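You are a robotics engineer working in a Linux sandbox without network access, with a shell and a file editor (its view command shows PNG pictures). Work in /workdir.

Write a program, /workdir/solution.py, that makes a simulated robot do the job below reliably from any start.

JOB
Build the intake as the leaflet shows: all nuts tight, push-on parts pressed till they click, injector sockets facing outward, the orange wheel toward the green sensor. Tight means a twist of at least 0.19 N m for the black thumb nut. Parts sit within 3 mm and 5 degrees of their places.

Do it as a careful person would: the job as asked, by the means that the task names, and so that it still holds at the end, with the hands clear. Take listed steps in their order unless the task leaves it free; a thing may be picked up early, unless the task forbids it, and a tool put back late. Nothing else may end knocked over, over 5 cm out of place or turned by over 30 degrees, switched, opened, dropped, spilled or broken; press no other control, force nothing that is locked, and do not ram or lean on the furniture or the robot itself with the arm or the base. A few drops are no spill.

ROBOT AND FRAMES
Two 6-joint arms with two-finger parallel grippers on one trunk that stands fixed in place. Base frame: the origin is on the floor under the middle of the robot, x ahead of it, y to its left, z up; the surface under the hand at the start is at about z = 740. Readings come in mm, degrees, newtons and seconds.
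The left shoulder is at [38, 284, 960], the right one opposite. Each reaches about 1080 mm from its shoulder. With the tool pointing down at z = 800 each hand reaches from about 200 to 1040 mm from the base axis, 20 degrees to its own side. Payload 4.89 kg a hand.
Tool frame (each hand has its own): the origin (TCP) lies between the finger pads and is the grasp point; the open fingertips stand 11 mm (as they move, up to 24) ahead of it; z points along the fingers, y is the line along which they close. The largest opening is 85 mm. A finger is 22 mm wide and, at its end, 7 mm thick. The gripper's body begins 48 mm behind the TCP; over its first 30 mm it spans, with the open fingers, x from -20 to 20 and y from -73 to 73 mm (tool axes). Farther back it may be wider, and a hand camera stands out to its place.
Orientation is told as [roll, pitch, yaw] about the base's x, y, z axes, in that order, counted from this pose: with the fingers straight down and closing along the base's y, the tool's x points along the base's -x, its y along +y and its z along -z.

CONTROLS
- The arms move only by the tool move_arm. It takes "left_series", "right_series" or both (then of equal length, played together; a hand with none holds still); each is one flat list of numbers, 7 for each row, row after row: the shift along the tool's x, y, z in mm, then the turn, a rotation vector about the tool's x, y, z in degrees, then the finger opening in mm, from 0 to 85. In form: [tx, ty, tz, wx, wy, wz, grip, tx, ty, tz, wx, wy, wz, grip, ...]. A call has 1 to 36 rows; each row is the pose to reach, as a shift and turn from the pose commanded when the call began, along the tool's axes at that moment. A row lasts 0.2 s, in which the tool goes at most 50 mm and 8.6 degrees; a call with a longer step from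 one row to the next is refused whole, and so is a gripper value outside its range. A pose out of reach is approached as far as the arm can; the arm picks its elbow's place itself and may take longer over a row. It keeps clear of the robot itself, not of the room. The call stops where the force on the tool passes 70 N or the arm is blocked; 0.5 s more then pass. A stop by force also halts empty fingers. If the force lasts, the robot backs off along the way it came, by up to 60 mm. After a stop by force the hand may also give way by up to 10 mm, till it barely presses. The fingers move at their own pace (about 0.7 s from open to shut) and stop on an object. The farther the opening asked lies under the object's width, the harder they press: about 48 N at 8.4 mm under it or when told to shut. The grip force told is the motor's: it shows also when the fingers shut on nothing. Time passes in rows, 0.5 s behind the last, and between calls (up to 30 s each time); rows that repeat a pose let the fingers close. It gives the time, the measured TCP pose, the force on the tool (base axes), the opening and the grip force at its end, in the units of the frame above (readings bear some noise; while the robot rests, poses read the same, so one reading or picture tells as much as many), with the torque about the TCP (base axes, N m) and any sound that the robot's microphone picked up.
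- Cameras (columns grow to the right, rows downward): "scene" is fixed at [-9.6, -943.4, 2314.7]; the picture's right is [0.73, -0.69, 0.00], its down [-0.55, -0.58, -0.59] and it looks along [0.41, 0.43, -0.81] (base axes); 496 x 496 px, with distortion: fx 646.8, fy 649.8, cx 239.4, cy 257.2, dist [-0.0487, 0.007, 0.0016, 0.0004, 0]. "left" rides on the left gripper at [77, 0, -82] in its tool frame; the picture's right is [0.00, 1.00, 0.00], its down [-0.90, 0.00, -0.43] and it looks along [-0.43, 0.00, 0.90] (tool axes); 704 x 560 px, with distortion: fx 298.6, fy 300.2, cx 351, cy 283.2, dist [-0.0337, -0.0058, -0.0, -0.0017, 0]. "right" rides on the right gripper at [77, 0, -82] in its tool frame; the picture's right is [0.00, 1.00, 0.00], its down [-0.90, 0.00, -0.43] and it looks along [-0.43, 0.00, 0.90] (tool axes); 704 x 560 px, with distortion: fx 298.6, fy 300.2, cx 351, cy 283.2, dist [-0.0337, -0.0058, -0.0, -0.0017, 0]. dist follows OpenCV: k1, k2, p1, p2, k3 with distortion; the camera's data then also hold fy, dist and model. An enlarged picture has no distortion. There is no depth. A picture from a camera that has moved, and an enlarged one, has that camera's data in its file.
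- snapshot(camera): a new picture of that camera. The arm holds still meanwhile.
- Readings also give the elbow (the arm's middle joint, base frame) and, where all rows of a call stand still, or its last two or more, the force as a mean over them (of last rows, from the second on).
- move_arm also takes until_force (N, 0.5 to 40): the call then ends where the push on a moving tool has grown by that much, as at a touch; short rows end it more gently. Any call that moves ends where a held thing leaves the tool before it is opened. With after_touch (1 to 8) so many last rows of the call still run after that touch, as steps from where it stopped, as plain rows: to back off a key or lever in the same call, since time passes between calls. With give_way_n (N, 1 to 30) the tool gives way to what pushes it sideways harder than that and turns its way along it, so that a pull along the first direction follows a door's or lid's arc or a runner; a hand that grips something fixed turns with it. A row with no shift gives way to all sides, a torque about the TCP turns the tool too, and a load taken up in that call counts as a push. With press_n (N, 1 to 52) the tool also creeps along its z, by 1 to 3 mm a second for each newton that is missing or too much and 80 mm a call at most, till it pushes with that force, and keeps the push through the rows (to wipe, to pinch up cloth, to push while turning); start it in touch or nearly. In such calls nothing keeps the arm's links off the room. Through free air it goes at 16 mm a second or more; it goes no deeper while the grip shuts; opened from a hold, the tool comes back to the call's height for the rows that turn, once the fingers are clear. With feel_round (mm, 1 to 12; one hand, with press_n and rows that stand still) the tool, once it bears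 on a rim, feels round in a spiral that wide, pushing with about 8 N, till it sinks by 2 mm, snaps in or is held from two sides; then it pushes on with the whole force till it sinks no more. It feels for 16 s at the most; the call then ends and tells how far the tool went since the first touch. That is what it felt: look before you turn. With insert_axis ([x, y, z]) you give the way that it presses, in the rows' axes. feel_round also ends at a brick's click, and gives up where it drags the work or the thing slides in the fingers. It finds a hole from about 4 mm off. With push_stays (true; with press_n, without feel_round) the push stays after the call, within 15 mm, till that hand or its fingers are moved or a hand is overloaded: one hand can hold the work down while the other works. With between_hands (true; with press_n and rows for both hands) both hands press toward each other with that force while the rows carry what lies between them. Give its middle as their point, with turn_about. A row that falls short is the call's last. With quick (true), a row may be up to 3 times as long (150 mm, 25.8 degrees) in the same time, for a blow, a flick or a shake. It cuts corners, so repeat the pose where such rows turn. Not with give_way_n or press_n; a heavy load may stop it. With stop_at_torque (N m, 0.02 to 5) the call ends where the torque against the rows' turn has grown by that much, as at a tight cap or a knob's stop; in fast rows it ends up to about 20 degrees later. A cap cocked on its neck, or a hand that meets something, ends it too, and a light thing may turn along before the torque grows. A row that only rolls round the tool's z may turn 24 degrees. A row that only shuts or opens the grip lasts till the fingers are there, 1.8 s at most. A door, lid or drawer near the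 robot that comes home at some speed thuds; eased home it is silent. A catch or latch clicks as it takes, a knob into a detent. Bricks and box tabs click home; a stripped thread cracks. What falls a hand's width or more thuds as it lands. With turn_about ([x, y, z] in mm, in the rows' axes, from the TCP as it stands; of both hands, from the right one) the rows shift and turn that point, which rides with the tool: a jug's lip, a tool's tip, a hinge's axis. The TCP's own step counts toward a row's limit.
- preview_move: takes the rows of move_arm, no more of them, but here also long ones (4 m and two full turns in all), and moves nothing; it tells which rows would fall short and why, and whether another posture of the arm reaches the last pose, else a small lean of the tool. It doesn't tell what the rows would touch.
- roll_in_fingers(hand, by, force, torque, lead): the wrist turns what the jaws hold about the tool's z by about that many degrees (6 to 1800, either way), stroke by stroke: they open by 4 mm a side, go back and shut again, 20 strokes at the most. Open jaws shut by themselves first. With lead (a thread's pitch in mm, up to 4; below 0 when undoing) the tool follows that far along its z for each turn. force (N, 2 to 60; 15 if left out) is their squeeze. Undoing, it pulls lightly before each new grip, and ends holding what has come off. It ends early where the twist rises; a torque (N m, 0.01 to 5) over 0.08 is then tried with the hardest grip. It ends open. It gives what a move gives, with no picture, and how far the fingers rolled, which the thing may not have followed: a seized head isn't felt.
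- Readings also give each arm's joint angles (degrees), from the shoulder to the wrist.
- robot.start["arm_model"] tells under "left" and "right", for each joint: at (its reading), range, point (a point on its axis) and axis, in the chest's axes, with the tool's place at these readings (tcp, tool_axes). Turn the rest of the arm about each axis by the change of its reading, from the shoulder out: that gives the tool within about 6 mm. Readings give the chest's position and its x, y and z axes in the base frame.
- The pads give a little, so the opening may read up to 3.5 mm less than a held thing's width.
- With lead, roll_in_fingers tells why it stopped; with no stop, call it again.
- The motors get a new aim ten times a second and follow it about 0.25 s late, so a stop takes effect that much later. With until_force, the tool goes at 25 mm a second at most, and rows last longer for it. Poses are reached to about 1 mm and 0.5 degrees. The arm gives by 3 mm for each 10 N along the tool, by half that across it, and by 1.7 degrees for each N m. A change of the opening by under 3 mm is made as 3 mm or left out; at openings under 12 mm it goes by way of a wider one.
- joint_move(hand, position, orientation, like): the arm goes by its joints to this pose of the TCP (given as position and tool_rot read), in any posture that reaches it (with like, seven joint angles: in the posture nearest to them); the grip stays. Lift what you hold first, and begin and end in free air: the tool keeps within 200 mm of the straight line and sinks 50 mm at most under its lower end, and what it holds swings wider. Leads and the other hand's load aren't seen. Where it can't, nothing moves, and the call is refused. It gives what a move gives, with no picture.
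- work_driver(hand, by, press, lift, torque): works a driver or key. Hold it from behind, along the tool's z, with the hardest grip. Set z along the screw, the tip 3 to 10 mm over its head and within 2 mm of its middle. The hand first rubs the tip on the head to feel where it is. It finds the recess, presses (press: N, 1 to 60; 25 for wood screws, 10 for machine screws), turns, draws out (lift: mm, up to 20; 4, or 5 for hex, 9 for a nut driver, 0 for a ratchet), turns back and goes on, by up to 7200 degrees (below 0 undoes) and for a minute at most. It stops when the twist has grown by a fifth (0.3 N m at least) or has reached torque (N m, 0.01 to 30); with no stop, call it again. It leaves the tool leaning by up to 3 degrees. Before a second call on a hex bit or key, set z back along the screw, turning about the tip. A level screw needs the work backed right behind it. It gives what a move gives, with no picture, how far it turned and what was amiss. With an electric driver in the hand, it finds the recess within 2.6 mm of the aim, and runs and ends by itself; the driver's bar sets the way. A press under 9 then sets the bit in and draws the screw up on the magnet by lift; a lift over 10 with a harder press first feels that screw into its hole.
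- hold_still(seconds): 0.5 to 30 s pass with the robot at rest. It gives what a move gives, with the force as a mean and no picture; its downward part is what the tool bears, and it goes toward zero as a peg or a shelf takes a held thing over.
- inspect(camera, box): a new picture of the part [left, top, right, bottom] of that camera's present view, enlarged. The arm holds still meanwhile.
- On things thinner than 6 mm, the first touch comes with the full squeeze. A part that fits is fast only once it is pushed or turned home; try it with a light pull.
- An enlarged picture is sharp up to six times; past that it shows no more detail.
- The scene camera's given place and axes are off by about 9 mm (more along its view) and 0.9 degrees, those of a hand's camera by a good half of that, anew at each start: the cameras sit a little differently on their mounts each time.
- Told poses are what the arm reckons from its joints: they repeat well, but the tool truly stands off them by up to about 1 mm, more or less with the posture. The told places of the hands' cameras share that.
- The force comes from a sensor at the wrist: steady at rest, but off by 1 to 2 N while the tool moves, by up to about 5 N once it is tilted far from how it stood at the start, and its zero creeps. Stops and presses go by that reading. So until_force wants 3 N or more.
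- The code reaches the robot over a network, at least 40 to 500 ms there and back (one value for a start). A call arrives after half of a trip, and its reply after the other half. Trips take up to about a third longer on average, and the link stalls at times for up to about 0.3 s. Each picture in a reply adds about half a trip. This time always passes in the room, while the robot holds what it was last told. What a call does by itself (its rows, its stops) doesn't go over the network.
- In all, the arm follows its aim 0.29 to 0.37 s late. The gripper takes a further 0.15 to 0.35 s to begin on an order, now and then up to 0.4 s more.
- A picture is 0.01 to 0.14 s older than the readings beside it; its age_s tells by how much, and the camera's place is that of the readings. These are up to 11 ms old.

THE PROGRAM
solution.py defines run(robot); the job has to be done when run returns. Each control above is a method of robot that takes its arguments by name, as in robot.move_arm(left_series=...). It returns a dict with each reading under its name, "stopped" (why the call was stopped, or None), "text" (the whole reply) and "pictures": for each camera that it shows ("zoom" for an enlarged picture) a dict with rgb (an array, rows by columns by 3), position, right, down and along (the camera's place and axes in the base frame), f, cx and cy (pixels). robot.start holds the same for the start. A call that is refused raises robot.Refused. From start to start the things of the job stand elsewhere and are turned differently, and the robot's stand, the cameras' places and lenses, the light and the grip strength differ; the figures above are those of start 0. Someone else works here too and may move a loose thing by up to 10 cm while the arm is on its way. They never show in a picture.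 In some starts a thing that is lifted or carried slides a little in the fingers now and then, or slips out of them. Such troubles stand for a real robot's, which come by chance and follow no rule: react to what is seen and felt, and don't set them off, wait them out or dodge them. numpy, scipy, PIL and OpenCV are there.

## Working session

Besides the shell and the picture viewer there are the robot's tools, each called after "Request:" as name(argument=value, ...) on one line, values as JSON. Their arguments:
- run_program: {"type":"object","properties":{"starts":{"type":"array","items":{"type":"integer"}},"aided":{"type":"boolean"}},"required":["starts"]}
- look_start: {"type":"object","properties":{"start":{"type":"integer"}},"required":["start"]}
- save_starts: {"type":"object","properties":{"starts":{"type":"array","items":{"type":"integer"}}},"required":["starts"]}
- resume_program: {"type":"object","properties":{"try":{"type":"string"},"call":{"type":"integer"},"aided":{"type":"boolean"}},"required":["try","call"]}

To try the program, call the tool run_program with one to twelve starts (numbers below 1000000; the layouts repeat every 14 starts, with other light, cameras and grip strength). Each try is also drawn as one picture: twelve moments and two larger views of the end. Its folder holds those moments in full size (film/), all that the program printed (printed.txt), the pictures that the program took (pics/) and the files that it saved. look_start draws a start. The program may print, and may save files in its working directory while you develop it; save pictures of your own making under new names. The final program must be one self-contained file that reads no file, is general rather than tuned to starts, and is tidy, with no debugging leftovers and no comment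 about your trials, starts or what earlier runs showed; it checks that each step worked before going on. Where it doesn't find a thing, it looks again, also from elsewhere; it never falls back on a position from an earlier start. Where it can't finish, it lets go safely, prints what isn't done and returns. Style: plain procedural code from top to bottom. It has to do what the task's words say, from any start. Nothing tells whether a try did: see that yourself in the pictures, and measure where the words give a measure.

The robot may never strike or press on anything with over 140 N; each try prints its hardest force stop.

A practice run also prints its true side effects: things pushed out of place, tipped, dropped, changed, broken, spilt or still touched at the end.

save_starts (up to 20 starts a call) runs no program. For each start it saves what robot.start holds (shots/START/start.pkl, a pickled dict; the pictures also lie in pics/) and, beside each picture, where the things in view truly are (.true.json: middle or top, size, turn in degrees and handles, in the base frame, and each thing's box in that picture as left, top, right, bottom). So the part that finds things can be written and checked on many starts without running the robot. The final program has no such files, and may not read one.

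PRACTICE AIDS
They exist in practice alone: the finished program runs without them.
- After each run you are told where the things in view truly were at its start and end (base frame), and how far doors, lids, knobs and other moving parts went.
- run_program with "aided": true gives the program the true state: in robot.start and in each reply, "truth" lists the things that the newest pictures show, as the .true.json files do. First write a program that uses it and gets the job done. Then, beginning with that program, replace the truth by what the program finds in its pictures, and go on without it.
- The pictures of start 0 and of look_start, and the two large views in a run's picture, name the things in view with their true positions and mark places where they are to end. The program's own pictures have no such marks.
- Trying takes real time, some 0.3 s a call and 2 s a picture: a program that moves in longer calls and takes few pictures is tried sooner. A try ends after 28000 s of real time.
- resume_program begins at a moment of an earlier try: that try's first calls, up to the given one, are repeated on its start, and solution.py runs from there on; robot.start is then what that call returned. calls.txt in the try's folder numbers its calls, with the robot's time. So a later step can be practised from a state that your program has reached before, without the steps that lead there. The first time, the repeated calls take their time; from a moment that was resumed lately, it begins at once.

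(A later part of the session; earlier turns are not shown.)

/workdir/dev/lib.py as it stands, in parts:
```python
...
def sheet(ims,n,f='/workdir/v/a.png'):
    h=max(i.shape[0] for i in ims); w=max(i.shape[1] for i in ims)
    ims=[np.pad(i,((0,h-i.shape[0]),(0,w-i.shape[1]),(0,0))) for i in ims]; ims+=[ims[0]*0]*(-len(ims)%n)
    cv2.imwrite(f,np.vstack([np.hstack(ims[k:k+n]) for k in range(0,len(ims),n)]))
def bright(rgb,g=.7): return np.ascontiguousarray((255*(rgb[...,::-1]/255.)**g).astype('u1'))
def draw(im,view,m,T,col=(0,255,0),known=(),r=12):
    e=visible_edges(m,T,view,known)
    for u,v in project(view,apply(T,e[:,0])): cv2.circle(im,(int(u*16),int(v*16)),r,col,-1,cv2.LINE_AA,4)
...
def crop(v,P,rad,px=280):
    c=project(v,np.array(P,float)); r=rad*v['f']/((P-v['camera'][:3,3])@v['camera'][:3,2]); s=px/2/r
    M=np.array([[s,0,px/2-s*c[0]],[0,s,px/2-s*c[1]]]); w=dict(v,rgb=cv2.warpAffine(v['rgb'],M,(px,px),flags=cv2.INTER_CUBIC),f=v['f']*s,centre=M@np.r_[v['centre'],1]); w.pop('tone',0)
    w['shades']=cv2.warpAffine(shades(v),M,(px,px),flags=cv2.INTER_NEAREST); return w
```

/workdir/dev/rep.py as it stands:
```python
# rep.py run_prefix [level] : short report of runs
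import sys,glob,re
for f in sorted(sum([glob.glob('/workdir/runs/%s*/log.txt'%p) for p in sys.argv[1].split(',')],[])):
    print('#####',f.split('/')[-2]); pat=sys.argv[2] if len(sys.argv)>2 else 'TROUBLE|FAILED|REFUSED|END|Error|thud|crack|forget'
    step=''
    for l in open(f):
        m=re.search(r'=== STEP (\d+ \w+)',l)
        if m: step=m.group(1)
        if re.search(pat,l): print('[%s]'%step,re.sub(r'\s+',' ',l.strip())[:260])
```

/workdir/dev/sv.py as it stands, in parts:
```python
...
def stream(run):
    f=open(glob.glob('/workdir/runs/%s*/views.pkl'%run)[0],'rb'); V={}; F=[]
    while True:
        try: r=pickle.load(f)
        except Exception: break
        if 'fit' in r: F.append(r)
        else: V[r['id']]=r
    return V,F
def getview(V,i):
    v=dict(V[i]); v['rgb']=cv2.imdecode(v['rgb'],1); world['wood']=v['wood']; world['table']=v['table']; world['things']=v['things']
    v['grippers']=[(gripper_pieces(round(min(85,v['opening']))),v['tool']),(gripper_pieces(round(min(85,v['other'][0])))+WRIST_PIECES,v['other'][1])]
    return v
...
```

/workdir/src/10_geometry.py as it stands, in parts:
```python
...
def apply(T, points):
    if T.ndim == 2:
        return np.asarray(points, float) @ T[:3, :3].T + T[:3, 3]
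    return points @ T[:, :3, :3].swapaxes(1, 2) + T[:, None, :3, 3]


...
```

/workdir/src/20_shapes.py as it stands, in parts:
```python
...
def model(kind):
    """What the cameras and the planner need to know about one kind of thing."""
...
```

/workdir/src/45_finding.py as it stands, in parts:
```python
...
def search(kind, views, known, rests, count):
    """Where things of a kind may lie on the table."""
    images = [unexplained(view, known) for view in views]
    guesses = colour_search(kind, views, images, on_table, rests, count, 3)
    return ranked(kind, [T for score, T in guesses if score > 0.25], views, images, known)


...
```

```bash
cd /workdir; ls -d runs/015*; python dev/rep.py 015_start18,015_start19,015_start17 'PRESS|END|roll_in.*stopped' | sed 's/REPLY roll_in_fingers//; s/the twist at the wrist rose to the//' | cut -c1-200; grep -A22 "STEP 18" runs/015_start18/log.txt | head -30 | cut -c1-200
```

```text
runs/015_start14
runs/015_start17
runs/015_start18
runs/015_start19
runs/015_start20
##### 015_start17
[0 injector] 68 183.3 PRESS 0.8/6 0.6/12 0.5/18 -0.3/23!snap -0.3/3 lat [ 0.8 -0.2] [-3.6 -0.7]
[1 injector] 102 257.4 PRESS 2.2/7 2.2/13 2.1/19 1.0/24!snap 1.0/3 lat [-0.4 -0.3] [-4.3 -0.4]
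[2 injector] 143 338.6 PRESS 6.0/0 3.0/1 2.1/5 2.0/11 1.9/18 1.9/24 1.8/30 0.8/34!snap 0.8/1 lat [0.5 0. ] [-5.3 -2.3]
[3 injector] 178 416.5 PRESS 0.7/7 0.6/14 0.6/20 0.5/26 -0.5/32!snap -0.5/3 lat [ 0.8 -0.1] [-3.5 -0.7]
[4 rail] 527 1179.4 PRESS -1.2/4 -1.3/11 -1.3/15 -1.3/24 -1.3/30 -1.3/35 -1.3/41 -5.7/39 -5.7/2 lat [0.8 0.2] [-5.5 -1.7]
[5 nut] 552 1382.9  {'stopped': ' torque asked for', 'fingers rolled': 126.0, 'strokes': 3}
[6 nut] 576 1585.2  {'stopped': ' torque asked for', 'fingers rolled': 102.0, 'strokes': 3}
[7 silver] 597 1620.9 PRESS 0.0/7 0.0/13 -0.1/17 -0.2/22 -6.0/18 -6.0/4 lat [ 0.5 -0.2] [-4.9 -0.3]
[8 blue] 619 1660.9 PRESS -0.1/6 -0.2/12 -0.3/18 -0.6/22 -3.0/24 -5.2/24 -5.1/0 lat [0.6 0. ] [-5.2 0.3]
[9 blue] 641 1697.9 PRESS -0.1/7 -0.1/13 -0.2/18 -2.1/20 -2.8/24 -4.8/24 -4.9/0 lat [0.3 0.2] [-3.7 -0.5]
[10 silver] 663 1735.9 PRESS -0.4/7 -0.4/12 -0.5/18 -0.7/24 -2.0/25 -5.0/25 -5.1/0 lat [1. 0.] [-4.8 -1. ]
[11 cover] 689 1779.7 PRESS 7.6/4 5.7/7 5.1/11 5.1/16 5.1/22 5.2/27 5.2/32 5.1/38 5.1/43 5.2/1 lat [ 1.3 -0.5] [-6.1 -0.7]
[11 cover] 707 1804.0 PRESS 6.1/2 0.7/-2 -0.2/5 -0.3/8 -0.3/14 -0.3/20 -0.2/25 -0.2/30 -0.3/36 -0.3/42 -0.3/46 -0.1/2 lat [ 1.2 -0.6] [-5.1 -3.5]
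[12 nut] 731 2001.2  {'stopped': ' torque asked for', 'fingers rolled': 79.0, 'strokes': 3}
[13 nut] 771 2239.2  {'stopped': ' torque asked for', 'fingers rolled': 126.0, 'strokes': 3}
[14 grey] 816 2319.2 PRESS 4.1/6 4.2/12 4.2/17 4.2/22 4.1/28 4.1/33 4.1/38 4.1/42 3.4/46 0.6/47 -5.6/41 -6.5/1 lat [-0.8 -0.1] [-5.6 -1.7]
[15 green] 850 2386.8 PRESS 1.4/6 1.3/12 0.4/16!snap 0.4/3 lat [ 0.3 -0.1] [-2.8 -0.1]
[16 restrictor] 902 2492.2 PRESS 1.8/5 1.7/11 1.4/17 1.3/22 0.6/25 -0.8/28 -2.9/30!snap -3.0/3 lat [ 1. -0.3] [-4.4 -2.7]
[17 throttle] 932 2552.4 PRESS 0.9/6 0.8/10 0.7/16 0.6/21 0.8/26 -0.2/30!snap -0.2/-0 lat [-0.1 -0.3] [-4.1 -2.7]
[18 filter] 1001 2683.4 END cpu 191 rss 234
##### 015_start18
[0 injector] 68 187.4 PRESS 0.7/5 0.7/10 0.6/16 -0.5/21!snap -0.5/2 lat [0.7 0.4] [-2.2 -1.9]
[1 injector] 105 266.6 PRESS 1.6/6 1.5/12 1.4/17 1.4/23 1.3/29 0.2/33!snap 0.3/3 lat [0.7 0.8] [-4.1 -2.8]
[2 injector] 143 345.8 PRESS 0.9/7 0.8/13 0.7/18 -0.3/23!snap -0.3/2 lat [0.8 0.8] [-1.5 -1.8]
[3 injector] 178 423.4 PRESS 1.4/6 1.1/13 1.0/19 1.0/25 0.1/30!snap 0.1/3 lat [0.4 0.9] [-4.6 -1.7]
[4 rail] 207 478.3 PRESS 4.8/3 0.0/-1 -1.1/4 -1.2/10 -1.2/16 -1.2/21 -1.2/27 -1.3/33 -1.3/39 -1.3/44 -7.0/38 -7.0/2 lat [0.1 0.3] [-5.8 1.1]
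[5 nut] 231 675.5  {'stopped': ' torque asked for', 'fingers rolled': 103.0, 'strokes': 3}
[6 nut] 254 869.6  {'stopped': ' torque asked for', 'fingers rolled': 103.0, 'strokes': 3}
[7 silver] 277 915.4 PRESS -0.5/6 -0.5/10 -0.7/16 -0.8/21 -1.7/23 -4.5/25 -4.4/1 lat [0.7 0.6] [-2.3 -2.4]
[8 blue] 300 956.8 PRESS -0.3/5 -0.4/10 -0.5/16 -0.6/20 -0.7/25 -2.4/27 -6.2/26 -6.2/-0 lat [0.4 0.6] [-1.2 -4.2]
[9 blue] 323 994.8 PRESS -0.5/6 -0.6/10 -0.6/16 -0.7/23 -2.0/25 -7.2/21 -7.2/0 lat [1. 0.4] [-1.6 -3.3]
[10 silver] 347 1034.3 PRESS 3.9/0 0.4/0 -0.3/4 -0.3/9 -0.5/16 -0.5/21 -1.4/25 -7.2/19 -7.2/0 lat [0.5 0.6] [-3.6 -2. ]
[11 cover] 373 1079.6 PRESS 0.3/2 0.3/9 0.2/15 0.2/20 0.2/25 0.3/30 -0.0/35 -0.1/38 -0.5/43 -0.5/-1 lat [1. 0.5] [-4.7 -4. ]
[12 nut] 398 1279.7  {'stopped': ' torque asked for', 'fingers rolled': 103.0, 'strokes': 3}
[13 nut] 424 1490.0  {'stopped': ' torque asked for', 'fingers rolled': 109.0, 'strokes': 3}
[14 grey] 477 1592.6 PRESS 3.4/-0 1.4/-0 1.3/5 1.2/10 1.5/15 1.4/20 1.3/25 1.2/30 0.2/34!snap 0.2/0 lat [0.9 1. ] [-3.7 -3.2]
[15 green] 528 1692.6 PRESS 3.3/-0 1.5/3 1.4/8 1.4/13 1.3/19 0.5/22!snap 0.5/0 lat [0.1 0.9] [-4.3 -1.7]
[16 restrictor] 566 1767.6 PRESS 1.9/6 1.9/11 1.8/16 1.6/22 1.6/27 0.2/30!snap 0.2/3 lat [0.6 0.6] [-3.4 -2.6]
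[17 throttle] 595 1825.2 PRESS 4.4/0 0.7/-2 0.4/4 0.4/8 0.3/14 0.3/19 0.2/24 0.2/29 -0.7/33!snap -0.7/-0 lat [-1.3 0.4] [-3.9 -2.2]
[18 filter] 664 1959.8 END cpu 157 rss 245
##### 015_start19
[0 injector] 65 179.7 PRESS 1.5/6 1.5/10 1.3/16 0.1/19!snap 0.1/2 lat [0.7 0.5] [-1.7 -1.8]
[1 injector] 106 260.1 PRESS 2.6/6 2.5/12 2.5/17 2.4/22 2.4/27 2.3/32 0.9/35!snap 0.9/3 lat [0.3 0.8] [-4.5 -2.7]
[2 injector] 147 341.5 PRESS 1.8/6 1.7/12 1.7/17 1.6/23 1.5/28 1.4/34 0.6/35!snap 0.6/3 lat [1.2 0.7] [-3.4 -1.4]
[3 injector] 187 423.1 PRESS 5.5/1 2.6/1 2.1/6 2.1/10 2.1/17 2.1/22 2.0/28 1.9/33 0.9/37!snap 0.9/1 lat [0.5 0.9] [-4.5 -1. ]
[4 rail] 217 475.2 PRESS 2.9/-2 -0.3/-2 -0.5/2 -0.7/10 -0.7/16 -0.8/22 -0.8/29 -0.8/35 -0.8/41 -3.9/41 -7.0/40 -7.0/0 lat [0.1 0.6] [-5. 3.3]
[5 nut] 241 666.9  {'stopped': ' torque asked for', 'fingers rolled': 106.0, 'strokes': 3}
[6 nut] 264 854.2  {'stopped': ' torque asked for', 'fingers rolled': 106.0, 'strokes': 3}
[7 silver] 286 891.5 PRESS -0.2/5 -0.3/11 -0.4/16 -0.5/22 -1.4/24 -7.4/21 -7.4/2 lat [0.3 0.3] [-3.9 1. ]
[8 blue] 308 926.6 PRESS -0.0/4 -0.0/10 -0.1/16 -0.2/22 -1.9/25 -4.4/25 -4.5/-1 lat [ 1.5 -0.5] [-3.1 0.4]
[9 blue] 333 971.5 PRESS 0.2/6 0.2/10 0.1/16 0.1/22 -1.2/24 -2.8/26 -5.5/26 -5.5/1 lat [1.4 0.6] [0.7 3.5]
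[10 silver] 356 1007.4 PRESS 0.5/6 0.4/11 0.3/17 0.2/22 -0.4/25 -2.2/26 -5.0/27 -4.9/1 lat [1. 0.7] [-3.8 -1.6]
[11 cover] 384 1057.3 PRESS -0.1/2 -0.1/9 -0.2/15 -0.2/20 -0.2/24 -0.3/30 -0.3/36 -0.4/41 -0.4/45 -0.4/-0 lat [ 1.6 -0.2] [-3.8 1.7]
[12 nut] 408 1245.8  {'stopped': ' torque asked for', 'fingers rolled': 88.0, 'strokes': 3}
[13 nut] 432 1447.1  {'stopped': ' torque asked for', 'fingers rolled': 255.0, 'strokes': 4}
[14 grey] 481 1538.0 PRESS 4.9/7 4.9/12 4.9/18 4.9/23 4.8/28 4.9/34 4.9/40 4.8/45 4.5/49 1.9/49 -4.1/45 -5.2/-1 lat [ 0.1 -0. ] [-4.7 -0.8]
[15 green] 518 1607.2 PRESS 3.3/-0 1.7/2 1.6/7 1.6/11 0.6/16!snap 0.6/-0 lat [0.5 0.9] [3.6 0.1]
[16 restrictor] 559 1695.7 PRESS 2.0/5 1.8/12 1.7/15 0.9/21!snap 0.9/2 lat [0.3 0.2] [-5.5 1.6]
[17 throttle] 611 1811.1 PRESS 0.3/5 0.2/9 0.2/14 0.1/20 -0.1/26 -0.2/31 -1.2/35!snap -1.1/0 lat [-0.1 -0. ] [-3.8 0.5]
[18 filter] 681 1941.0 END cpu 156 rss 229
 598 1829.4  === STEP 18 filter cpu 147
 598 1829.4  route_for filter[ 691. -327.  767.] arr
 598 1829.4   -> leg[right w48 (6, 4, 0) last=True cost3.8]
 599 1832.4  examine filter[ 691. -327.  767.] (right) [ 691.3 -327.1  801.1]l0
 602 1836.5   find_again filter[ 691. -327.  767.] (dict) 18
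 602 1836.5    search filter [602] 2 1.55@692,-329/0 1.48@692,-329/0
 602 1836.5    -> 1.55
 602 1836.5   fit filter v [602] q0.83 [ 0. -0.  0.] [-0.  -0.  -0.1]
 602 1836.5   fit filter v [602] q0.83 [ 0. -0.  0.] [-0.  -0.  -0.1]
 602 1836.5  route_for filter[ 692. -329.  767.] arr
 602 1836.5   -> leg[right w48 (6, 4, 0) last=True cost3.8]
 603 1840.1  grasp right filter[ 692. -329.  767.] [ 692.  -328.8  801.1]l0 48.00
 607 1849.5   TROUBLE the fingers missed the filter
 607 1849.5  === STEP 18 filter cpu 149
 607 1849.5  route_for filter[ 692. -329.  767.] arr
 607 1849.5   -> leg[right w48 (6, 4, 0) last=True cost3.8]
 607 1849.5  examine filter[ 692. -329.  767.] (right) [ 692.  -328.8  801.1]l0
 610 1851.7   find_again filter[ 692. -329.  767.] (dict) 18
 610 1851.7    search filter [610] 2 1.56@692,-329/0 1.50@692,-329/0
 610 1851.7    -> 1.56
 610 1851.7   fit filter v [610] q0.83 [-0. -0.  0.] [-0. -0.  0.]
 610 1851.7   fit filter v [610] q0.83 [-0. -0.  0.] [-0. -0. -0.]
 610 1851.7  route_for filter[ 692. -329.  767.] arr
 610 1851.7   -> leg[right w48 (6, 4, 0) last=True cost3.8]
 611 1855.4  grasp right filter[ 692. -329.  767.] [ 691.6 -328.6  801.1]l0 48.00
 615 1864.8   TROUBLE the fingers missed the filter
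 615 1864.8  === STEP 18 filter cpu 150
 615 1864.8  route_for filter[ 692. -329.  767.] arr
 615 1864.8   -> leg[right w48 (6, 4, 0) last=True cost3.8]
 615 1864.8  examine filter[ 692. -329.  767.] (right) [ 691.6 -328.6  801.1]l0
```

```bash
cd /workdir && cat > dev/step.sh <<'E'
#!/bin/bash
# step.sh run step [maxlines]
awk -v s="=== STEP $2 " 'index($0,"=== STEP")>0{p=index($0,s)>0} p' /workdir/runs/$1*/log.txt | grep -v "find_again\|-> [0-9.]*$\|look_at_held" | sed 's/  */ /g; s/ arr$//' | cut -c1-${4:-170} | head -${3:-60}
E
chmod +x dev/step.sh; dev/step.sh 015_start19 14; dev/step.sh 015_start17 3 50
```

```text
 434 1448.8 === STEP 14 grey sensor cpu 111
 434 1448.8 route_for grey sensor[ 606. -277. 750.]
 434 1448.8 -> leg[right w28 (6, 4, 0) last=False cost9.2]
 435 1451.8 examine grey sensor[ 606. -277. 750.] (right) [ 598. -285.4 764.1]l46
 440 1462.5 search grey sensor [440] 7 1.45@606,-276/90 1.45@606,-276/90 1.45@606,-276/90 1.43@606,-276/90 0.91@599,-278/90
 440 1462.5 fit grey sensor v [440] q0.71 [ 0.1 0.1 -0. ] [-0.2 -0.1 -0.1]
 440 1462.5 fit grey sensor v [440] q0.71 [ 0. 0. -0.] [-0.1 -0.1 -0.1]
 440 1462.5 route_for grey sensor[ 606. -276. 750.]
 440 1462.5 -> leg[right w28 (6, 4, 0) last=False cost9.1]
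 441 1466.5 grasp right grey sensor[ 606. -276. 750.] [ 598.2 -283.6 764.1]l45 28
 443 1471.0 width 28.0 lean 45
 444 1472.6 put_down right [ 510. -260. 740.]l180 6
 447 1479.5 fit grey sensor v [447] q0.78 [-0.3 -0. 0.6] [-0. 1.1 0. ]
 447 1479.5 fit grey sensor v [447] q0.79 [-0.8 -0. 1.3] [ 0. 1. -0.]
 451 1487.1 route_for grey sensor[ 510. -260. 753.]
 451 1487.1 -> leg[left w28 (6, 4, 0) last=True cost4.1]
 452 1489.3 examine grey sensor[ 510. -260. 753.] (left) [ 510.2 -259.8 767.4]l0
 457 1501.0 search grey sensor [457] 6 1.52@509,-260/0 1.51@509,-260/0 1.10@512,-261/90 1.00@509,-260/0 0.96@509,-256/89
 457 1501.0 fit grey sensor v [457] q0.72 [-0. -0. -0.] [-0. -0. -0.]
 457 1501.0 fit grey sensor v [457] q0.72 [ 0. 0. -0.] [-0. -0. 0.]
 457 1501.0 route_for grey sensor[ 509. -260. 753.]
 457 1501.0 -> leg[left w28 (6, 4, 0) last=True cost4.1]
 458 1504.5 grasp left grey sensor[ 509. -260. 753.] [ 509.1 -259.7 767.3]l0 28
 460 1509.0 width 28.0 lean 0
 461 1510.7 insert left cover[757. 129. 831.] [-0. 82. 45.]l180 6
 461 1510.7 line_up left cover[757. 129. 831.] [-0. 82. 45.]l180 True
 463 1516.0 fit grey sensor v [463] q0.66 [-0.6 0.1 0.5] [ 0.1 0.9 -0. ]
 463 1516.0 fit grey sensor v [463] q0.81 [-3.1 -0.1 4. ] [-0.1 4.5 0. ]
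 464 1516.0 fit cover v [464, 463] q0.56 [ 0.1 -0.1 0.1] [-0.1 -0.1 -0.1]
 466 1518.4 fit grey sensor v [466] q0.79 [ 0.1 -0.1 -0.2] [ 0. -0. -0.]
 466 1518.4 fit grey sensor v [466] q0.79 [ 0.2 -0.1 -0.3] [ 0. -0.1 -0. ]
 467 1518.4 fit cover v [467, 466] q0.58 [ 0.1 -0.1 -0.1] [-0. -0.1 -0.1]
 469 1522.5 press left [757. 210.6 846.3]l180 [-0.1 -0.6 -0.8] 55
 481 1538.0 PRESS 4.9/7 4.9/12 4.9/18 4.9/23 4.8/28 4.9/34 4.9/40 4.8/45 4.5/49 1.9/49 -4.1/45 -5.2/-1 lat [ 0.1 -0. ] [-4.7 -0.8]
 481 1538.0 -> -4.09
 483 1541.9 check_seated left grey sensor[757. 211. 854.] [757. 210.6 846.3]l180
 484 1541.9 fit grey sensor v [484] q0.47 [-0.2 -1.1 0. ] [-0.2 -0.3 0.6]
 146 342.8 === STEP 3 injector cpu 82
 146 342.8 route_for injector[949. 273. 749.]
 146 342.8 -> leg[left w17 (6, 4, 0) last=True H cost4.8]
 147 345.3 examine injector[949. 273. 749.] (left) [959.8 288.5 766.7]l3
 151 356.5 search injector [151] 7 1.45@950,275/90 1.45@950,275/90 1.44@950,275/90 1.20@949,274/86 0.96@944,270/92
 151 356.5 fit injector v [151] q0.85 [ 0. -0. -0.] [-0.1 -0.1 -0. ]
 151 356.5 fit injector v [151] q0.85 [-0. -0. -0.] [-0. -0. 0.]
 151 356.5 route_for injector[950. 275. 748.]
 151 356.5 -> leg[left w17 (6, 4, 0) last=True H cost4.6]
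 152 360.9 grasp left injector[950. 275. 748.] [959.8 289.3 766.9]l1 17.00
 154 366.5 width 16.8 lean 1
 155 368.2 hand_over left leg[right w17 (6, 4, 0) last=None cost1.7]
 157 372.5 fit injector v [157] q0.85 [-0. 0.1 -0.3] [ 0. -0.2 0.8]
 157 372.5 fit injector v [157] q0.85 [ 0.1 0.2 -0.5] [ 0. -0.2 0.7]
 161 382.4 fit injector v [161] q0.82 [-0.1 0.2 -0.1] [-0. 0.1 -0.4]
 162 384.2 grasp right injector[508. 75. 992.] [ 496. 80.6 1010.4]l31 17.00
 164 389.4 width 16.8 lean 31
 167 398.3 insert right base[ 723. -120. 786.] [-78. -96. 16.]l180 6
 167 398.3 line_up right base[ 723. -120. 786.] [-78. -96. 16.]l180 True
 169 403.7 fit injector v [169] q0.70 [-0.5 0. -0.4] [ 0.2 -0.7 1.9]
 169 403.7 fit injector v [169] q0.73 [ 0.3 0. -1.4] [ 0.2 -1.1 1.9]
 170 403.7 fit base v [170, 169] q0.55 [ 0.2 0.1 -0.4] [-0.1 0.1 -0. ]
 172 408.2 press right [ 680.2 -215.6 756. ]l180 [-0.6 0.6 0.4] 55
 178 416.5 PRESS 0.7/7 0.6/14 0.6/20 0.5/26 -0.5/32!snap -0.5/3 lat [ 0.8 -0.1] [-3.5 -0.7]
 178 416.5 -> -0.53
 180 420.6 check_seated right injector[ 676. -216. 781.] [ 680.2 -215.6 756. ]l180
 181 420.6 fit injector v [181] q0.80 [-0.2 0.4 0.7] [ 0.1 -0.1 -5.5]
 181 420.6 TROUBLE the injector does not sit right
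 181 420.6 === STEP 3 injector cpu 85
 181 420.6 route_for injector[ 675. -215. 783.]
 181 420.6 -> leg[right w17 (6, 4, 0) last=True cost3.4]
 182 423.2 examine injector[ 675. -215. 783.] (right) [ 680. -215.6 804.4]l0
 185 425.5 search injector [185] 1 -0.00@681,-216/0
 185 425.5 search injector [184] 1 -0.09@681,-215/0
 185 425.5 forget injector[ 675. -215. 783.]
 185 425.5 TROUBLE the injector is not where it seemed to be
 185 425.5 === STEP 3 injector cpu 86
 185 425.5 look_for injector
 187 429.8 search injector [187] 0 
 207 470.7 search injector [203, 205, 207] 0 
 218 499.3 search injector [213, 216, 218] 0 
 230 528.0 search injector [225, 228, 230] 0 
 242 554.6 search injector [237, 240, 242] 0 
 242 554.6 === STEP 3 injector cpu 91
 242 554.6 look_for injector
 259 585.7 search injector [255, 257, 259] 0 
 270 614.3 search injector [265, 268, 270] 0 
 282 643.0 search injector [277, 280, 282] 0 
 294 669.8 search injector [289, 292, 294] 0 
 294 669.8 === STEP 3 injector cpu 95
```

```bash
cd /workdir && python dev/sv.py 015_start19 447 457 463 466 484 484r && cp v/a.png v/b.png && python dev/sv.py 015_start17 157 161 169 169r 181 181r
```

```text
(no output)
```

View /workdir/v/b.png

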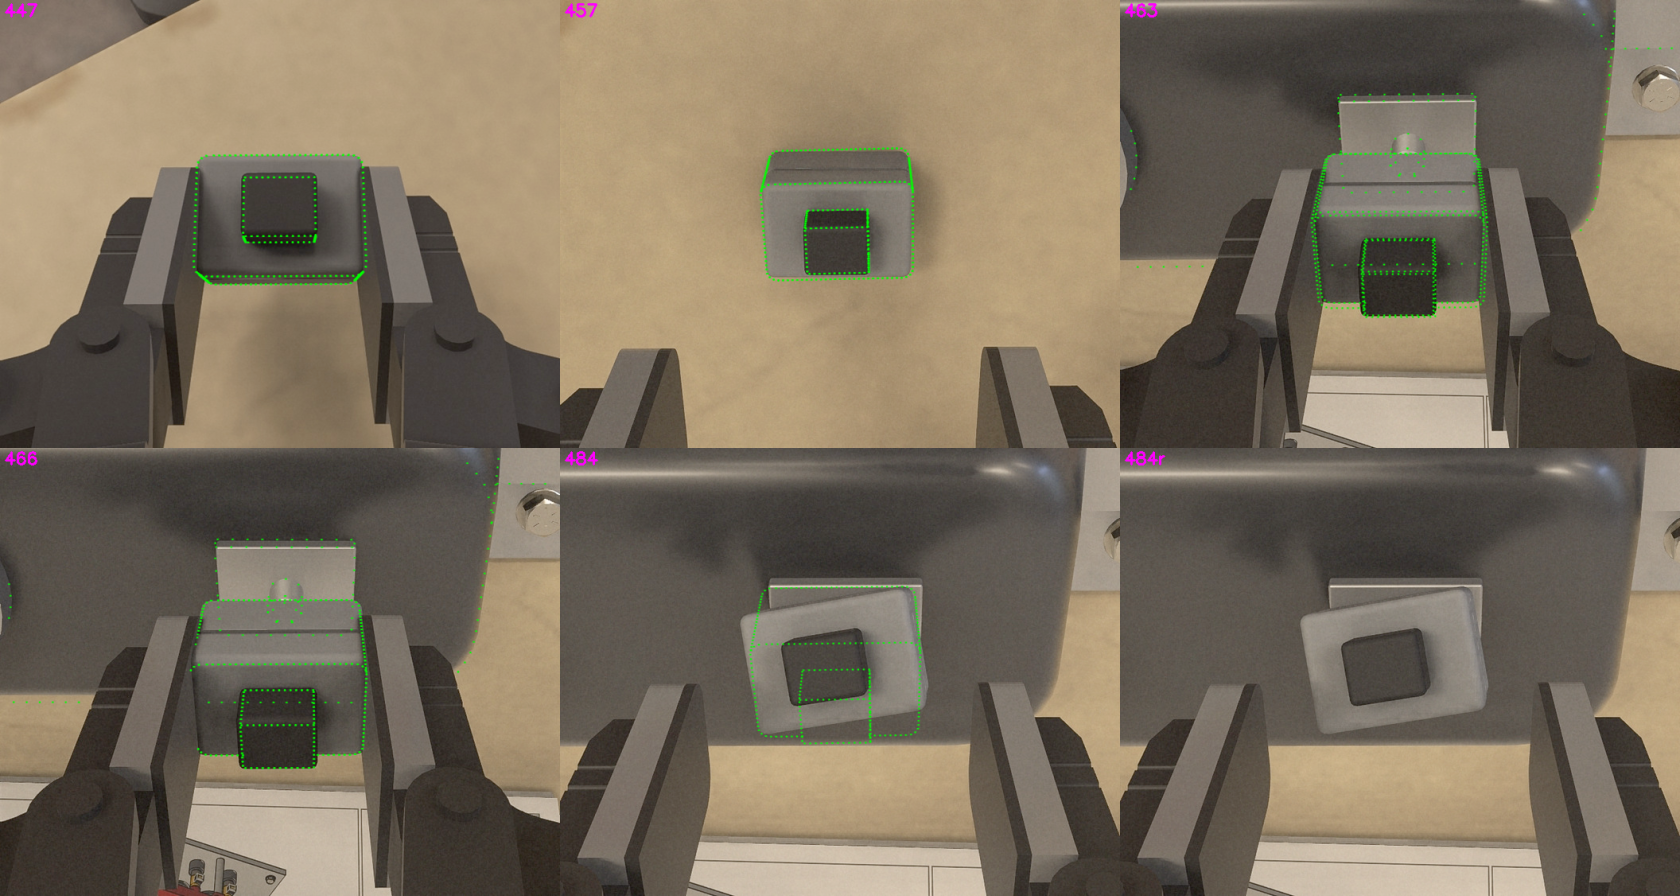

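View /workdir/v/a.png

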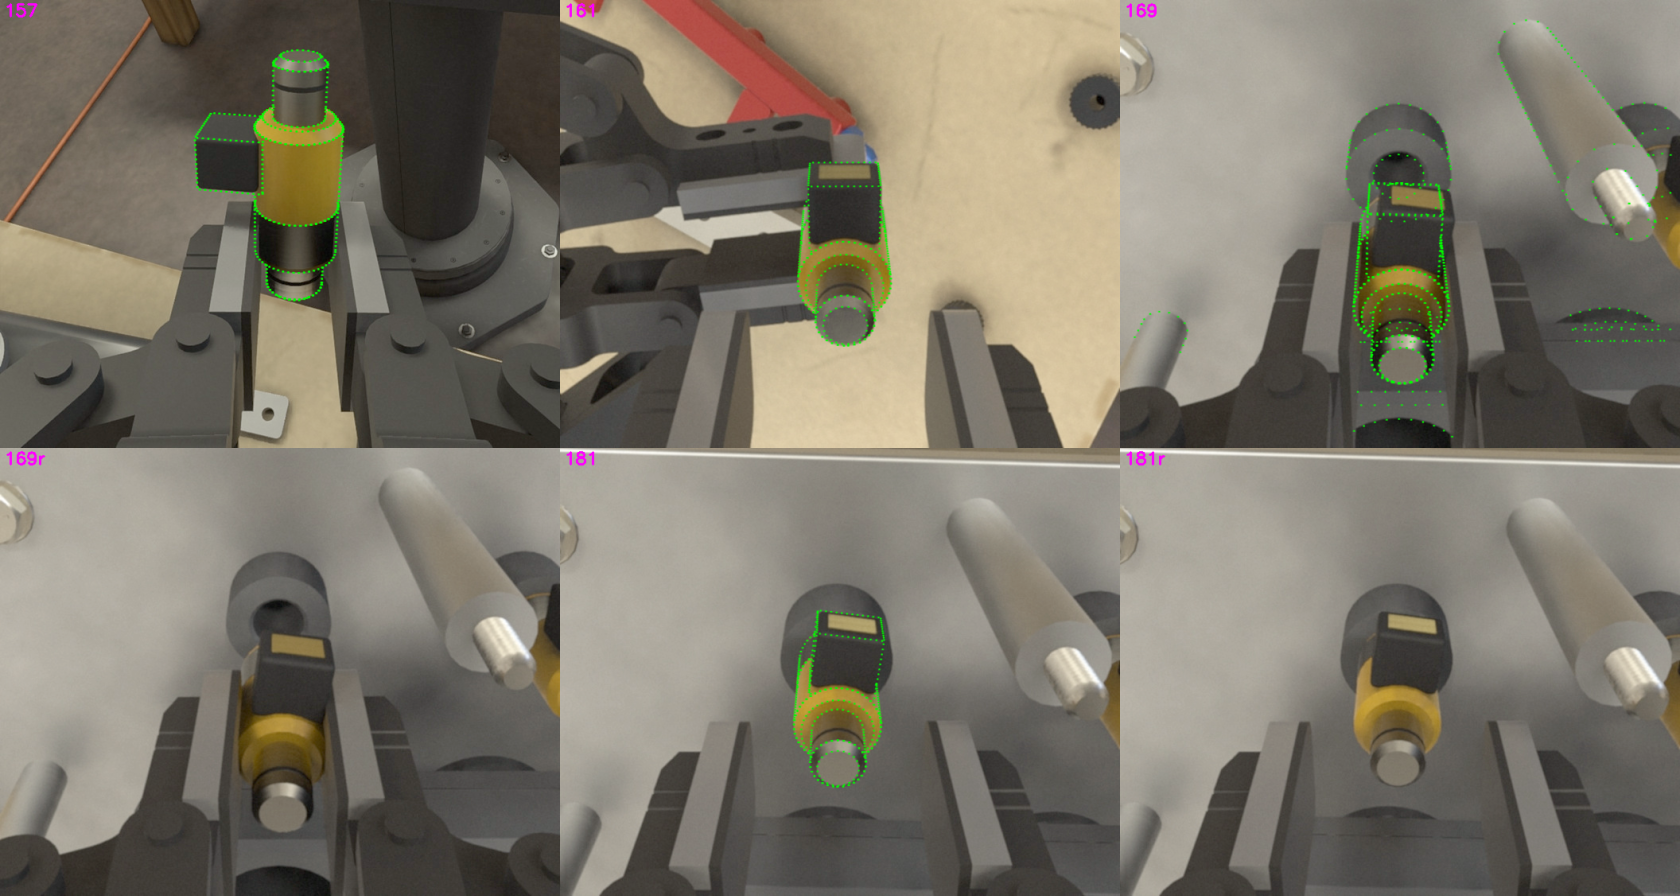

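```bash
cd /workdir && grep -B5 -A1 "slipped out" runs/015_start14/log.txt | grep -v "fit\|find_again\|search" | sed 's/  */ /g' | cut -c1-150; echo; python - <<'P'
import re,glob
import numpy as np
for f in sorted(glob.glob('/workdir/runs/015*/log.txt')):
    L=open(f).read().split('\n'); print(f.split('/')[-2])
    for i,l in enumerate(L):
        if 'look_at_held' in l and i+2<len(L) and 'fit' in L[i+2]:
            q=[float(re.search(r' q([\d.]+)',L[i+k]).group(1)) for k in (1,2)]
            if q[1]>q[0]+.06 or q[0]<.55: print('  ',re.sub(r'\s+',' ',L[i+1]),'|',re.sub(r'\s+',' ',L[i+2][L[i+2].index(' q'):]))
P
```

```text
 178 420.8 grasp right rail[730. 72. 754.] [736.7 57.1 775. ]l0 19
 180 425.4 width 19.9 lean 0
 181 427.1 insert right base[ 773. -169. 787.] [-78. 0. 60.]l180 6
 181 427.1 line_up right base[ 773. -169. 787.] [-78. 0. 60.]l180 True
 182 430.5 REPLY move_arm {'stopped': 'stopped in row 12 (right hand): the held thing left the tool; the commanded pose is now the measured one'}
 182 430.5 TROUBLE the rail slipped out
 182 430.5 forget rail[729. -84. 863.]
--
 557 1297.3 grasp left nut[600. 318. 748.] [600.3 317.8 767.7]l0 23.20
 559 1302.2 width 23.0 lean 0
 560 1304.0 insert left base[ 773. -169. 787.] [-106. 64. 87.]l180 6
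 560 1304.0 line_up left base[ 773. -169. 787.] [-106. 64. 87.]l180 True
 561 1305.9 REPLY move_arm {'stopped': 'stopped in row 5 (left hand): the held thing left the tool; the commanded pose is now the measured one'}
 561 1305.9 TROUBLE the nut slipped out
 561 1305.9 forget nut[682. 208. 800.]
--
 761 1998.8 grasp left nut[795. 252. 748.] [795.3 251.9 767.7]l0 23.20
 763 2003.4 width 23.0 lean 0
 764 2005.2 insert left base[ 773. -169. 787.] [-16. 168. 66.]l180 6
 764 2005.2 line_up left base[ 773. -169. 787.] [-16. 168. 66.]l180 True
 765 2007.5 REPLY move_arm {'stopped': 'stopped in row 6 (left hand): the held thing left the tool; the commanded pose is now the measured one'}
 765 2007.5 TROUBLE the nut slipped out
 765 2007.5 forget nut[806. 61. 831.]
--
 954 2666.7 -> leg[right w47 (6, 4, 0) last=False cost3.6]
 955 2672.9 grasp right restrictor[ 830. -473. 764.] [ 847.3 -480.9 773.8]l2 47
 957 2677.5 width 46.8 lean 2
 958 2679.3 put_down right [ 533.2 -199.5 764.7]l89 6
 959 2683.2 REPLY move_arm {'stopped': 'stopped in row 15 (right hand): the held thing left the tool; the commanded pose is now the measured one', 'he
 959 2683.2 TROUBLE the restrictor slipped out
 959 2683.2 forget restrictor[ 561. -215. 894.]

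015_start14
    847 2489.1 fit grey sensor v [847] q0.61 [-0.2 0.1 1.1] [-0. -2.7 0. ] |  q0.77 [-4.4 0.3 6.5] [-0.1 2.5 0. ]
015_start17
    676 1761.4 fit cover v [676] q0.48 [-0.4 -0.2 0.3] [ 0.2 -0.1 -0.3] |  q0.47 [ 0.1 -0.1 0.4] [-0. 0.8 -0.2]
    692 1783.0 fit cover v [692] q0.52 [ 0.6 -0.1 0.2] [0.1 1.6 0.3] |  q0.53 [ 0.6 -0.1 0.3] [0. 1.7 0.3]
    798 2295.8 fit grey sensor v [798] q0.62 [-0.8 -0.2 0.5] [-0.1 0.4 -0. ] |  q0.74 [-3.4 0.1 4.2] [-0.1 4.1 0. ]
    878 2449.9 fit restrictor v [878] q0.62 [-0.5 0. 0.1] [ 0. -1.6 0. ] |  q0.69 [-1. 0. -0.8] [ 0.1 -3.9 0. ]
015_start18
    436 1514.5 fit grey sensor v [436] q0.76 [-1. 0.1 0.6] [0. 0.3 0. ] |  q0.83 [-2.9 0.1 3.6] [0. 1.8 0.1]
015_start19
    463 1516.0 fit grey sensor v [463] q0.66 [-0.6 0.1 0.5] [ 0.1 0.9 -0. ] |  q0.81 [-3.1 -0.1 4. ] [-0.1 4.5 0. ]
015_start20
    539 1665.9 fit restrictor v [539] q0.59 [-1.1 -0. -0.6] [-0. -1. -0.] |  q0.73 [-1.7 -0. -2.2] [-0. -4.3 0. ]
```

View /workdir/runs/015_start14/film.png

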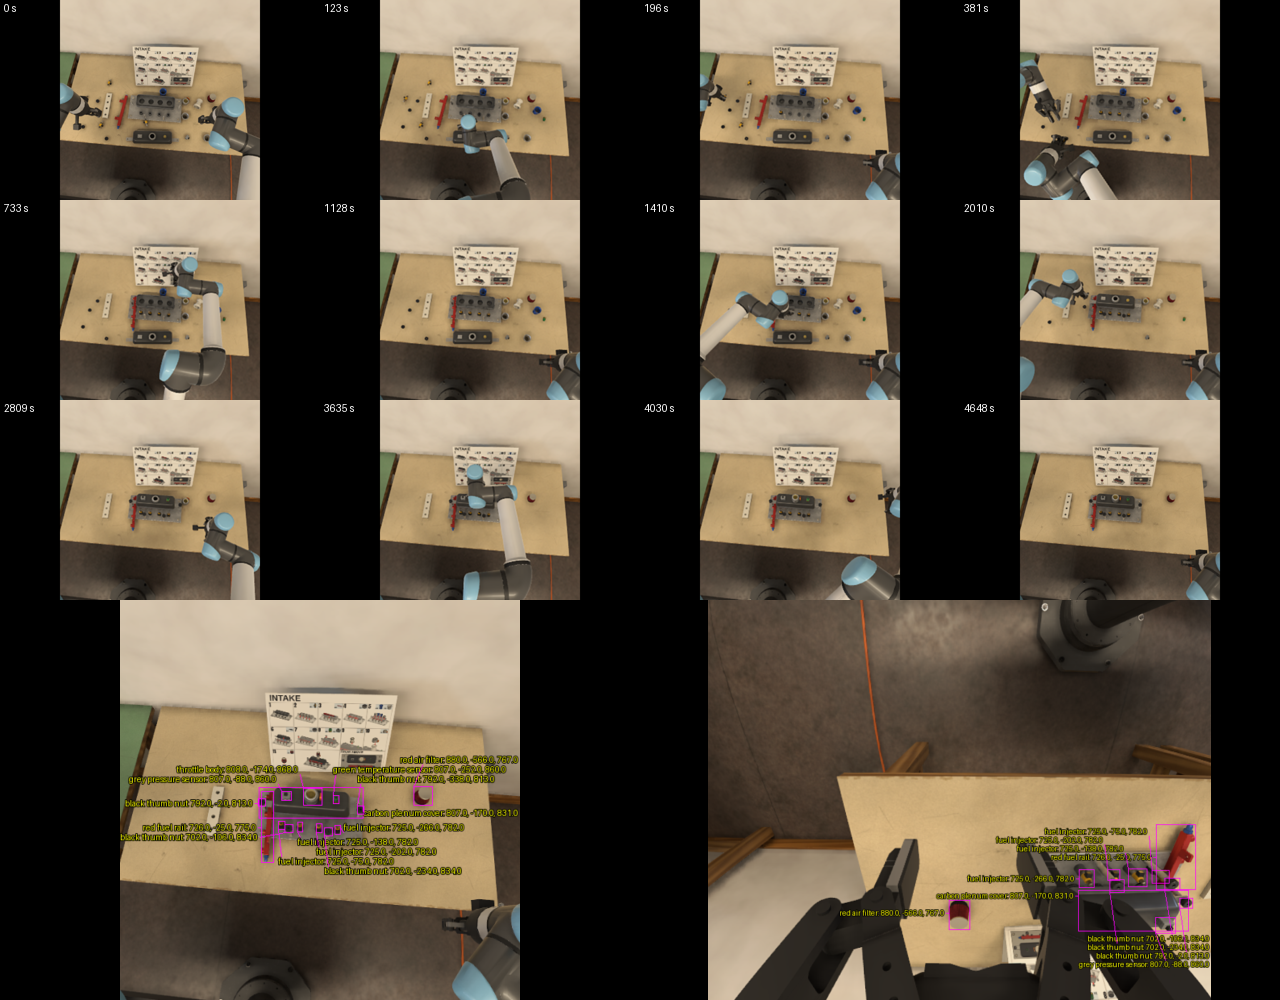

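```bash
cd /workdir && cat > /tmp/t2.py <<'P'
import sys; __name__='x'
exec(open('/workdir/dev/sv.py').read())
V,F=stream('015_start19'); ims=[]
for i in (440,457,463):
    v=getview(V,i); f=[f for f in F if i in f['ids'] and f['fit']=='grey sensor'][0]
    T=f['expected'] if i==463 else f['T']
    w=crop(v,apply(T,[0,0,12]),22,520); im=bright(w['rgb'],.6); ims.append(im.copy()); draw(im,w,model('grey sensor'),T,r=12); ims.append(im)
sheet(ims[::2]+ims[1::2],3)
P
python /tmp/t2.py
```

```text
(no output)
```

View /workdir/v/a.png

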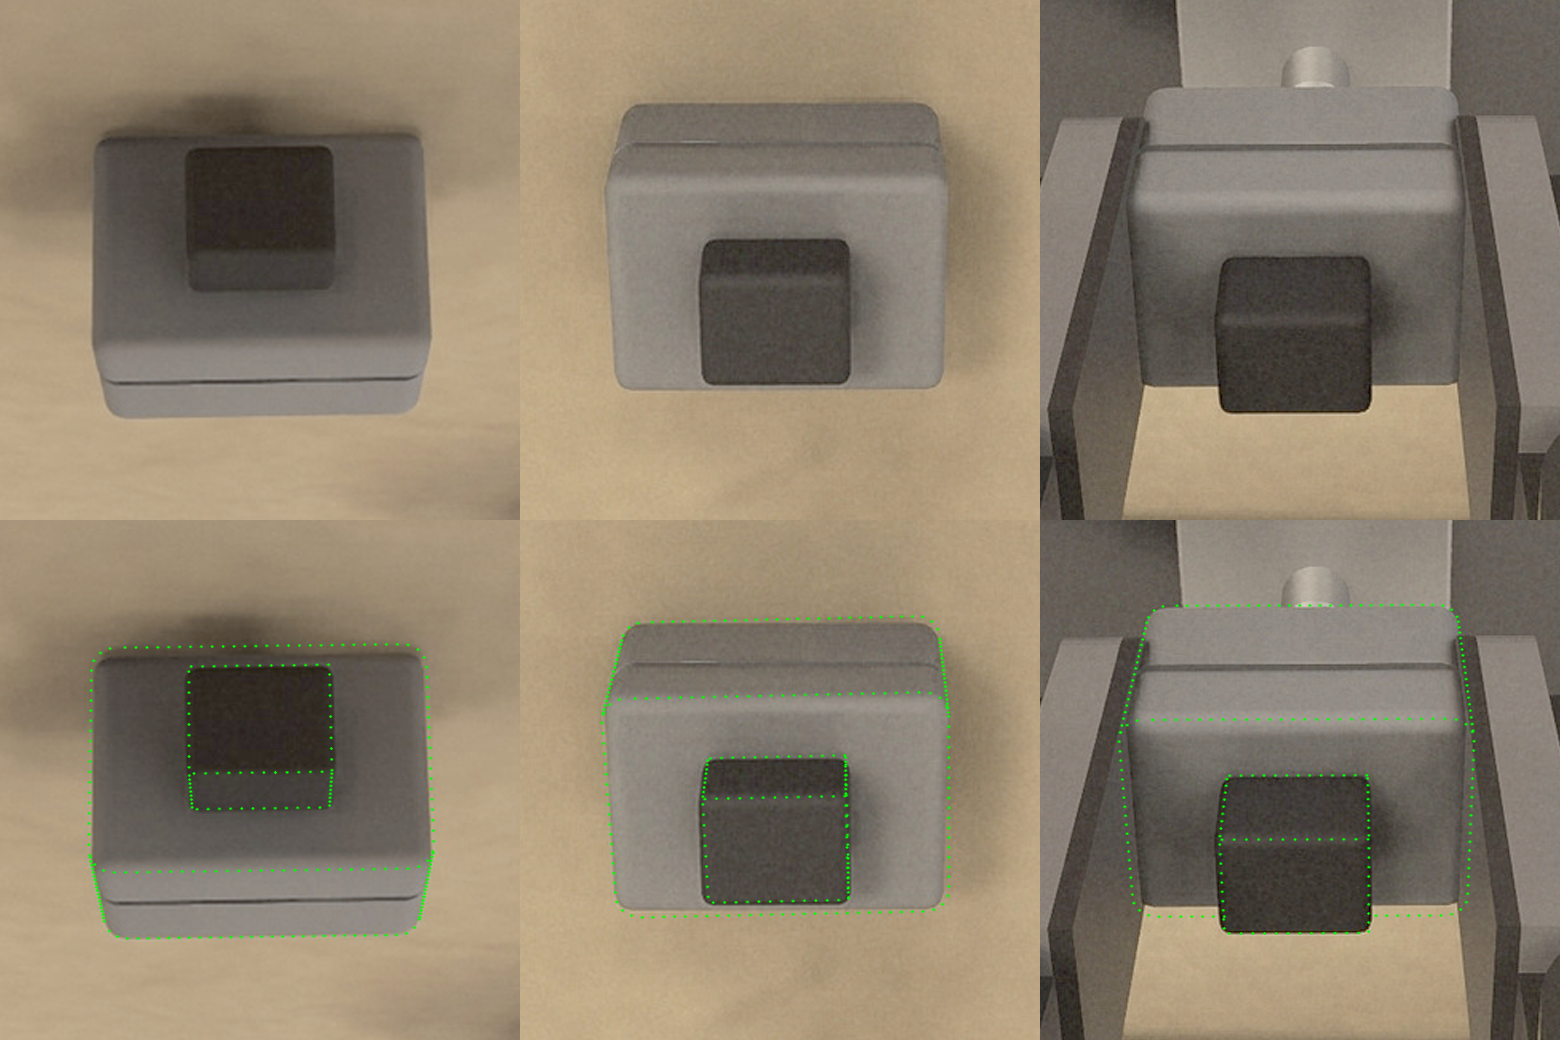

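```bash
cd /workdir && cat > /tmp/t3.py <<'P'
import re,glob,collections
import numpy as np
np.set_printoptions(precision=1,suppress=True,linewidth=200)
D=collections.defaultdict(list); S=collections.defaultdict(list)
def vec(l): return [float(x) for x in re.findall(r'-?\d+\.\d*',l[l.index(' q'):])]
for f in sorted(glob.glob('/workdir/runs/015*/log.txt')):
    L=open(f).read().split('\n'); first=False
    for i,l in enumerate(L):
        if ' grasp ' in l: first=True
        if 'look_at_held' in l and i+2<len(L) and 'fit' in L[i+2] and first:
            first=False; D[re.search('fit (.*) v',L[i+1]).group(1)].append(vec(L[i+1])+vec(L[i+2]))
        if 'check_seated' in l and 'fit' in L[i+1]: S[re.search('fit (.*) v',L[i+1]).group(1)].append(vec(L[i+1]))
for k,v in D.items():
    v=np.array(v); print('%-15s'%k,len(v),'q %.2f %.2f'%(v[:,0].mean(),v[:,7].mean()),v[:,1:7].mean(0),v[:,1:7].std(0),'wide',v[:,8:].mean(0),v[:,8:].std(0))
for k,v in S.items():
    v=np.array(v); print('seat %-15s'%k,len(v),'q',np.sort((v[:,0]*100).astype(int)),np.median(v[:,1:],0),v[:,1:].std(0))
P
python /tmp/t3.py
```

```text
injector        40 q 0.82 0.82 [-0.3 -0.1 -0.  -0.   0.  -0.6] [0.3 0.2 0.2 0.1 0.3 1.7] wide [-0.4 -0.   0.1 -0.  -0.1 -0.2] [0.5 0.2 0.6 0.1 0.5 1.2]
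nut             23 q 0.87 0.88 [-0.5  0.  -0.   0.   0.1  0. ] [0.3 0.  0.3 0.  0.3 0. ] wide [-0.8  0.   0.3 -0.  -0.2  0. ] [0.3 0.1 0.5 0.1 0.3 0. ]
silver trumpet  10 q 0.83 0.83 [-0.3  0.  -0.1  0.   0.1  0. ] [0.3 0.1 0.6 0.1 0.1 0. ] wide [-0.3  0.  -0.   0.   0.1  0. ] [0.3 0.1 0.7 0.1 0.1 0. ]
blue trumpet    10 q 0.81 0.82 [-0.5  0.   0.  -0.   0.   0. ] [0.2 0.1 0.5 0.1 0.1 0. ] wide [-0.5  0.   0.  -0.   0.   0. ] [0.2 0.1 0.6 0.1 0.1 0. ]
cover           5 q 0.59 0.59 [-0.7 -0.2  0.3  0.1  0.2 -0.1] [0.2 0.1 0.3 0.1 0.2 0.1] wide [-0.6 -0.2  0.4  0.   0.4 -0.1] [0.4 0.1 0.4 0.1 0.2 0.1]
grey sensor     12 q 0.71 0.78 [-0.7  0.   0.5  0.   0.4 -0. ] [0.5 0.2 0.3 0.1 1.  0. ] wide [-2.7  0.1  3.4 -0.   2.7  0. ] [1.1 0.1 1.5 0.1 1.6 0. ]
green sensor    11 q 0.81 0.82 [-0.2  0.   0.1  0.   0.3  0. ] [0.4 0.1 0.5 0.  0.2 0.1] wide [-0.4  0.   0.3  0.   0.3  0. ] [0.4 0.1 0.9 0.1 0.4 0.1]
throttle        5 q 0.72 0.73 [-0.1  0.   0.3  0.1  0.3  0.4] [0.3 0.1 0.6 0.1 0.4 0.9] wide [-0.   0.   0.5  0.2  0.5  0.9] [0.3 0.  0.9 0.1 0.5 0.9]
rail            4 q 0.75 0.75 [-0.6 -0.1 -0.1  0.   0.3  0. ] [0.5 0.1 0.5 0.  0.6 0.1] wide [-0.6 -0.1 -0.1  0.   0.3  0. ] [0.5 0.1 0.8 0.1 0.6 0.1]
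restrictor      9 q 0.61 0.64 [-0.6 -0.   0.  -0.  -0.6  0. ] [0.4 0.1 0.3 0.1 0.8 0.1] wide [-0.8 -0.1 -0.3 -0.1 -1.7  0. ] [0.6 0.1 0.8 0.2 1.8 0. ]
seat injector        20 q [80 80 82 82 83 88 89 89 89 89 90 90 90 90 90 90 91 91 91 91] [-0.1  0.1  0.7 -0.1 -0.1  0.1] [0.1 0.2 0.2 0.2 0.1 1.5]
seat nut             20 q [73 73 75 76 77 78 78 79 79 80 80 80 81 81 82 82 84 85 85 91] [ 0.   0.2  0.2  0.   0.1 -0.1] [0.4 0.4 0.7 0.2 0.3 0.1]
seat silver trumpet  10 q [89 91 91 91 92 92 92 93 93 93] [ 0.2 -0.2 -0.1  0.  -0.1  0. ] [0.3 0.2 0.3 0.1 0.1 0.1]
seat blue trumpet    10 q [77 82 84 85 85 85 86 87 87 88] [ 0.  -0.1 -0.2  0.  -0.1 -0.2] [0.2 0.2 0.2 0.1 0.  0.2]
seat cover           5 q [49 57 59 61 62] [ 0.  -0.2  0.  -0.1  0.2  0. ] [0.3 0.3 0.3 0.1 0.2 0.1]
seat grey sensor     5 q [28 47 77 79 81] [-0.3  0.  -0.7 -0.1 -0.1 -0.1] [0.1 0.5 1.2 0.1 0.3 0.3]
seat green sensor    5 q [93 94 95 96 96] [0.  0.3 0.4 0.  0.  0. ] [0.1 0.1 0.1 0.  0.1 0. ]
seat throttle        5 q [23 65 66 70 74] [-0.5 -0.1 -0.4  0.  -0.6 -0.3] [0.4 0.2 2.3 0.1 0.4 1.7]
seat rail            4 q [67 72 74 75] [ 0.3  0.1 -1.1 -0.2 -0.1  0.2] [0.2 0.4 0.3 0.1 0.2 0. ]
seat restrictor      4 q [56 62 63 64] [-0.1  0.1  0.4  0.1  0.2  0. ] [0.1 0.2 0.3 0.3 0.4 0. ]
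```

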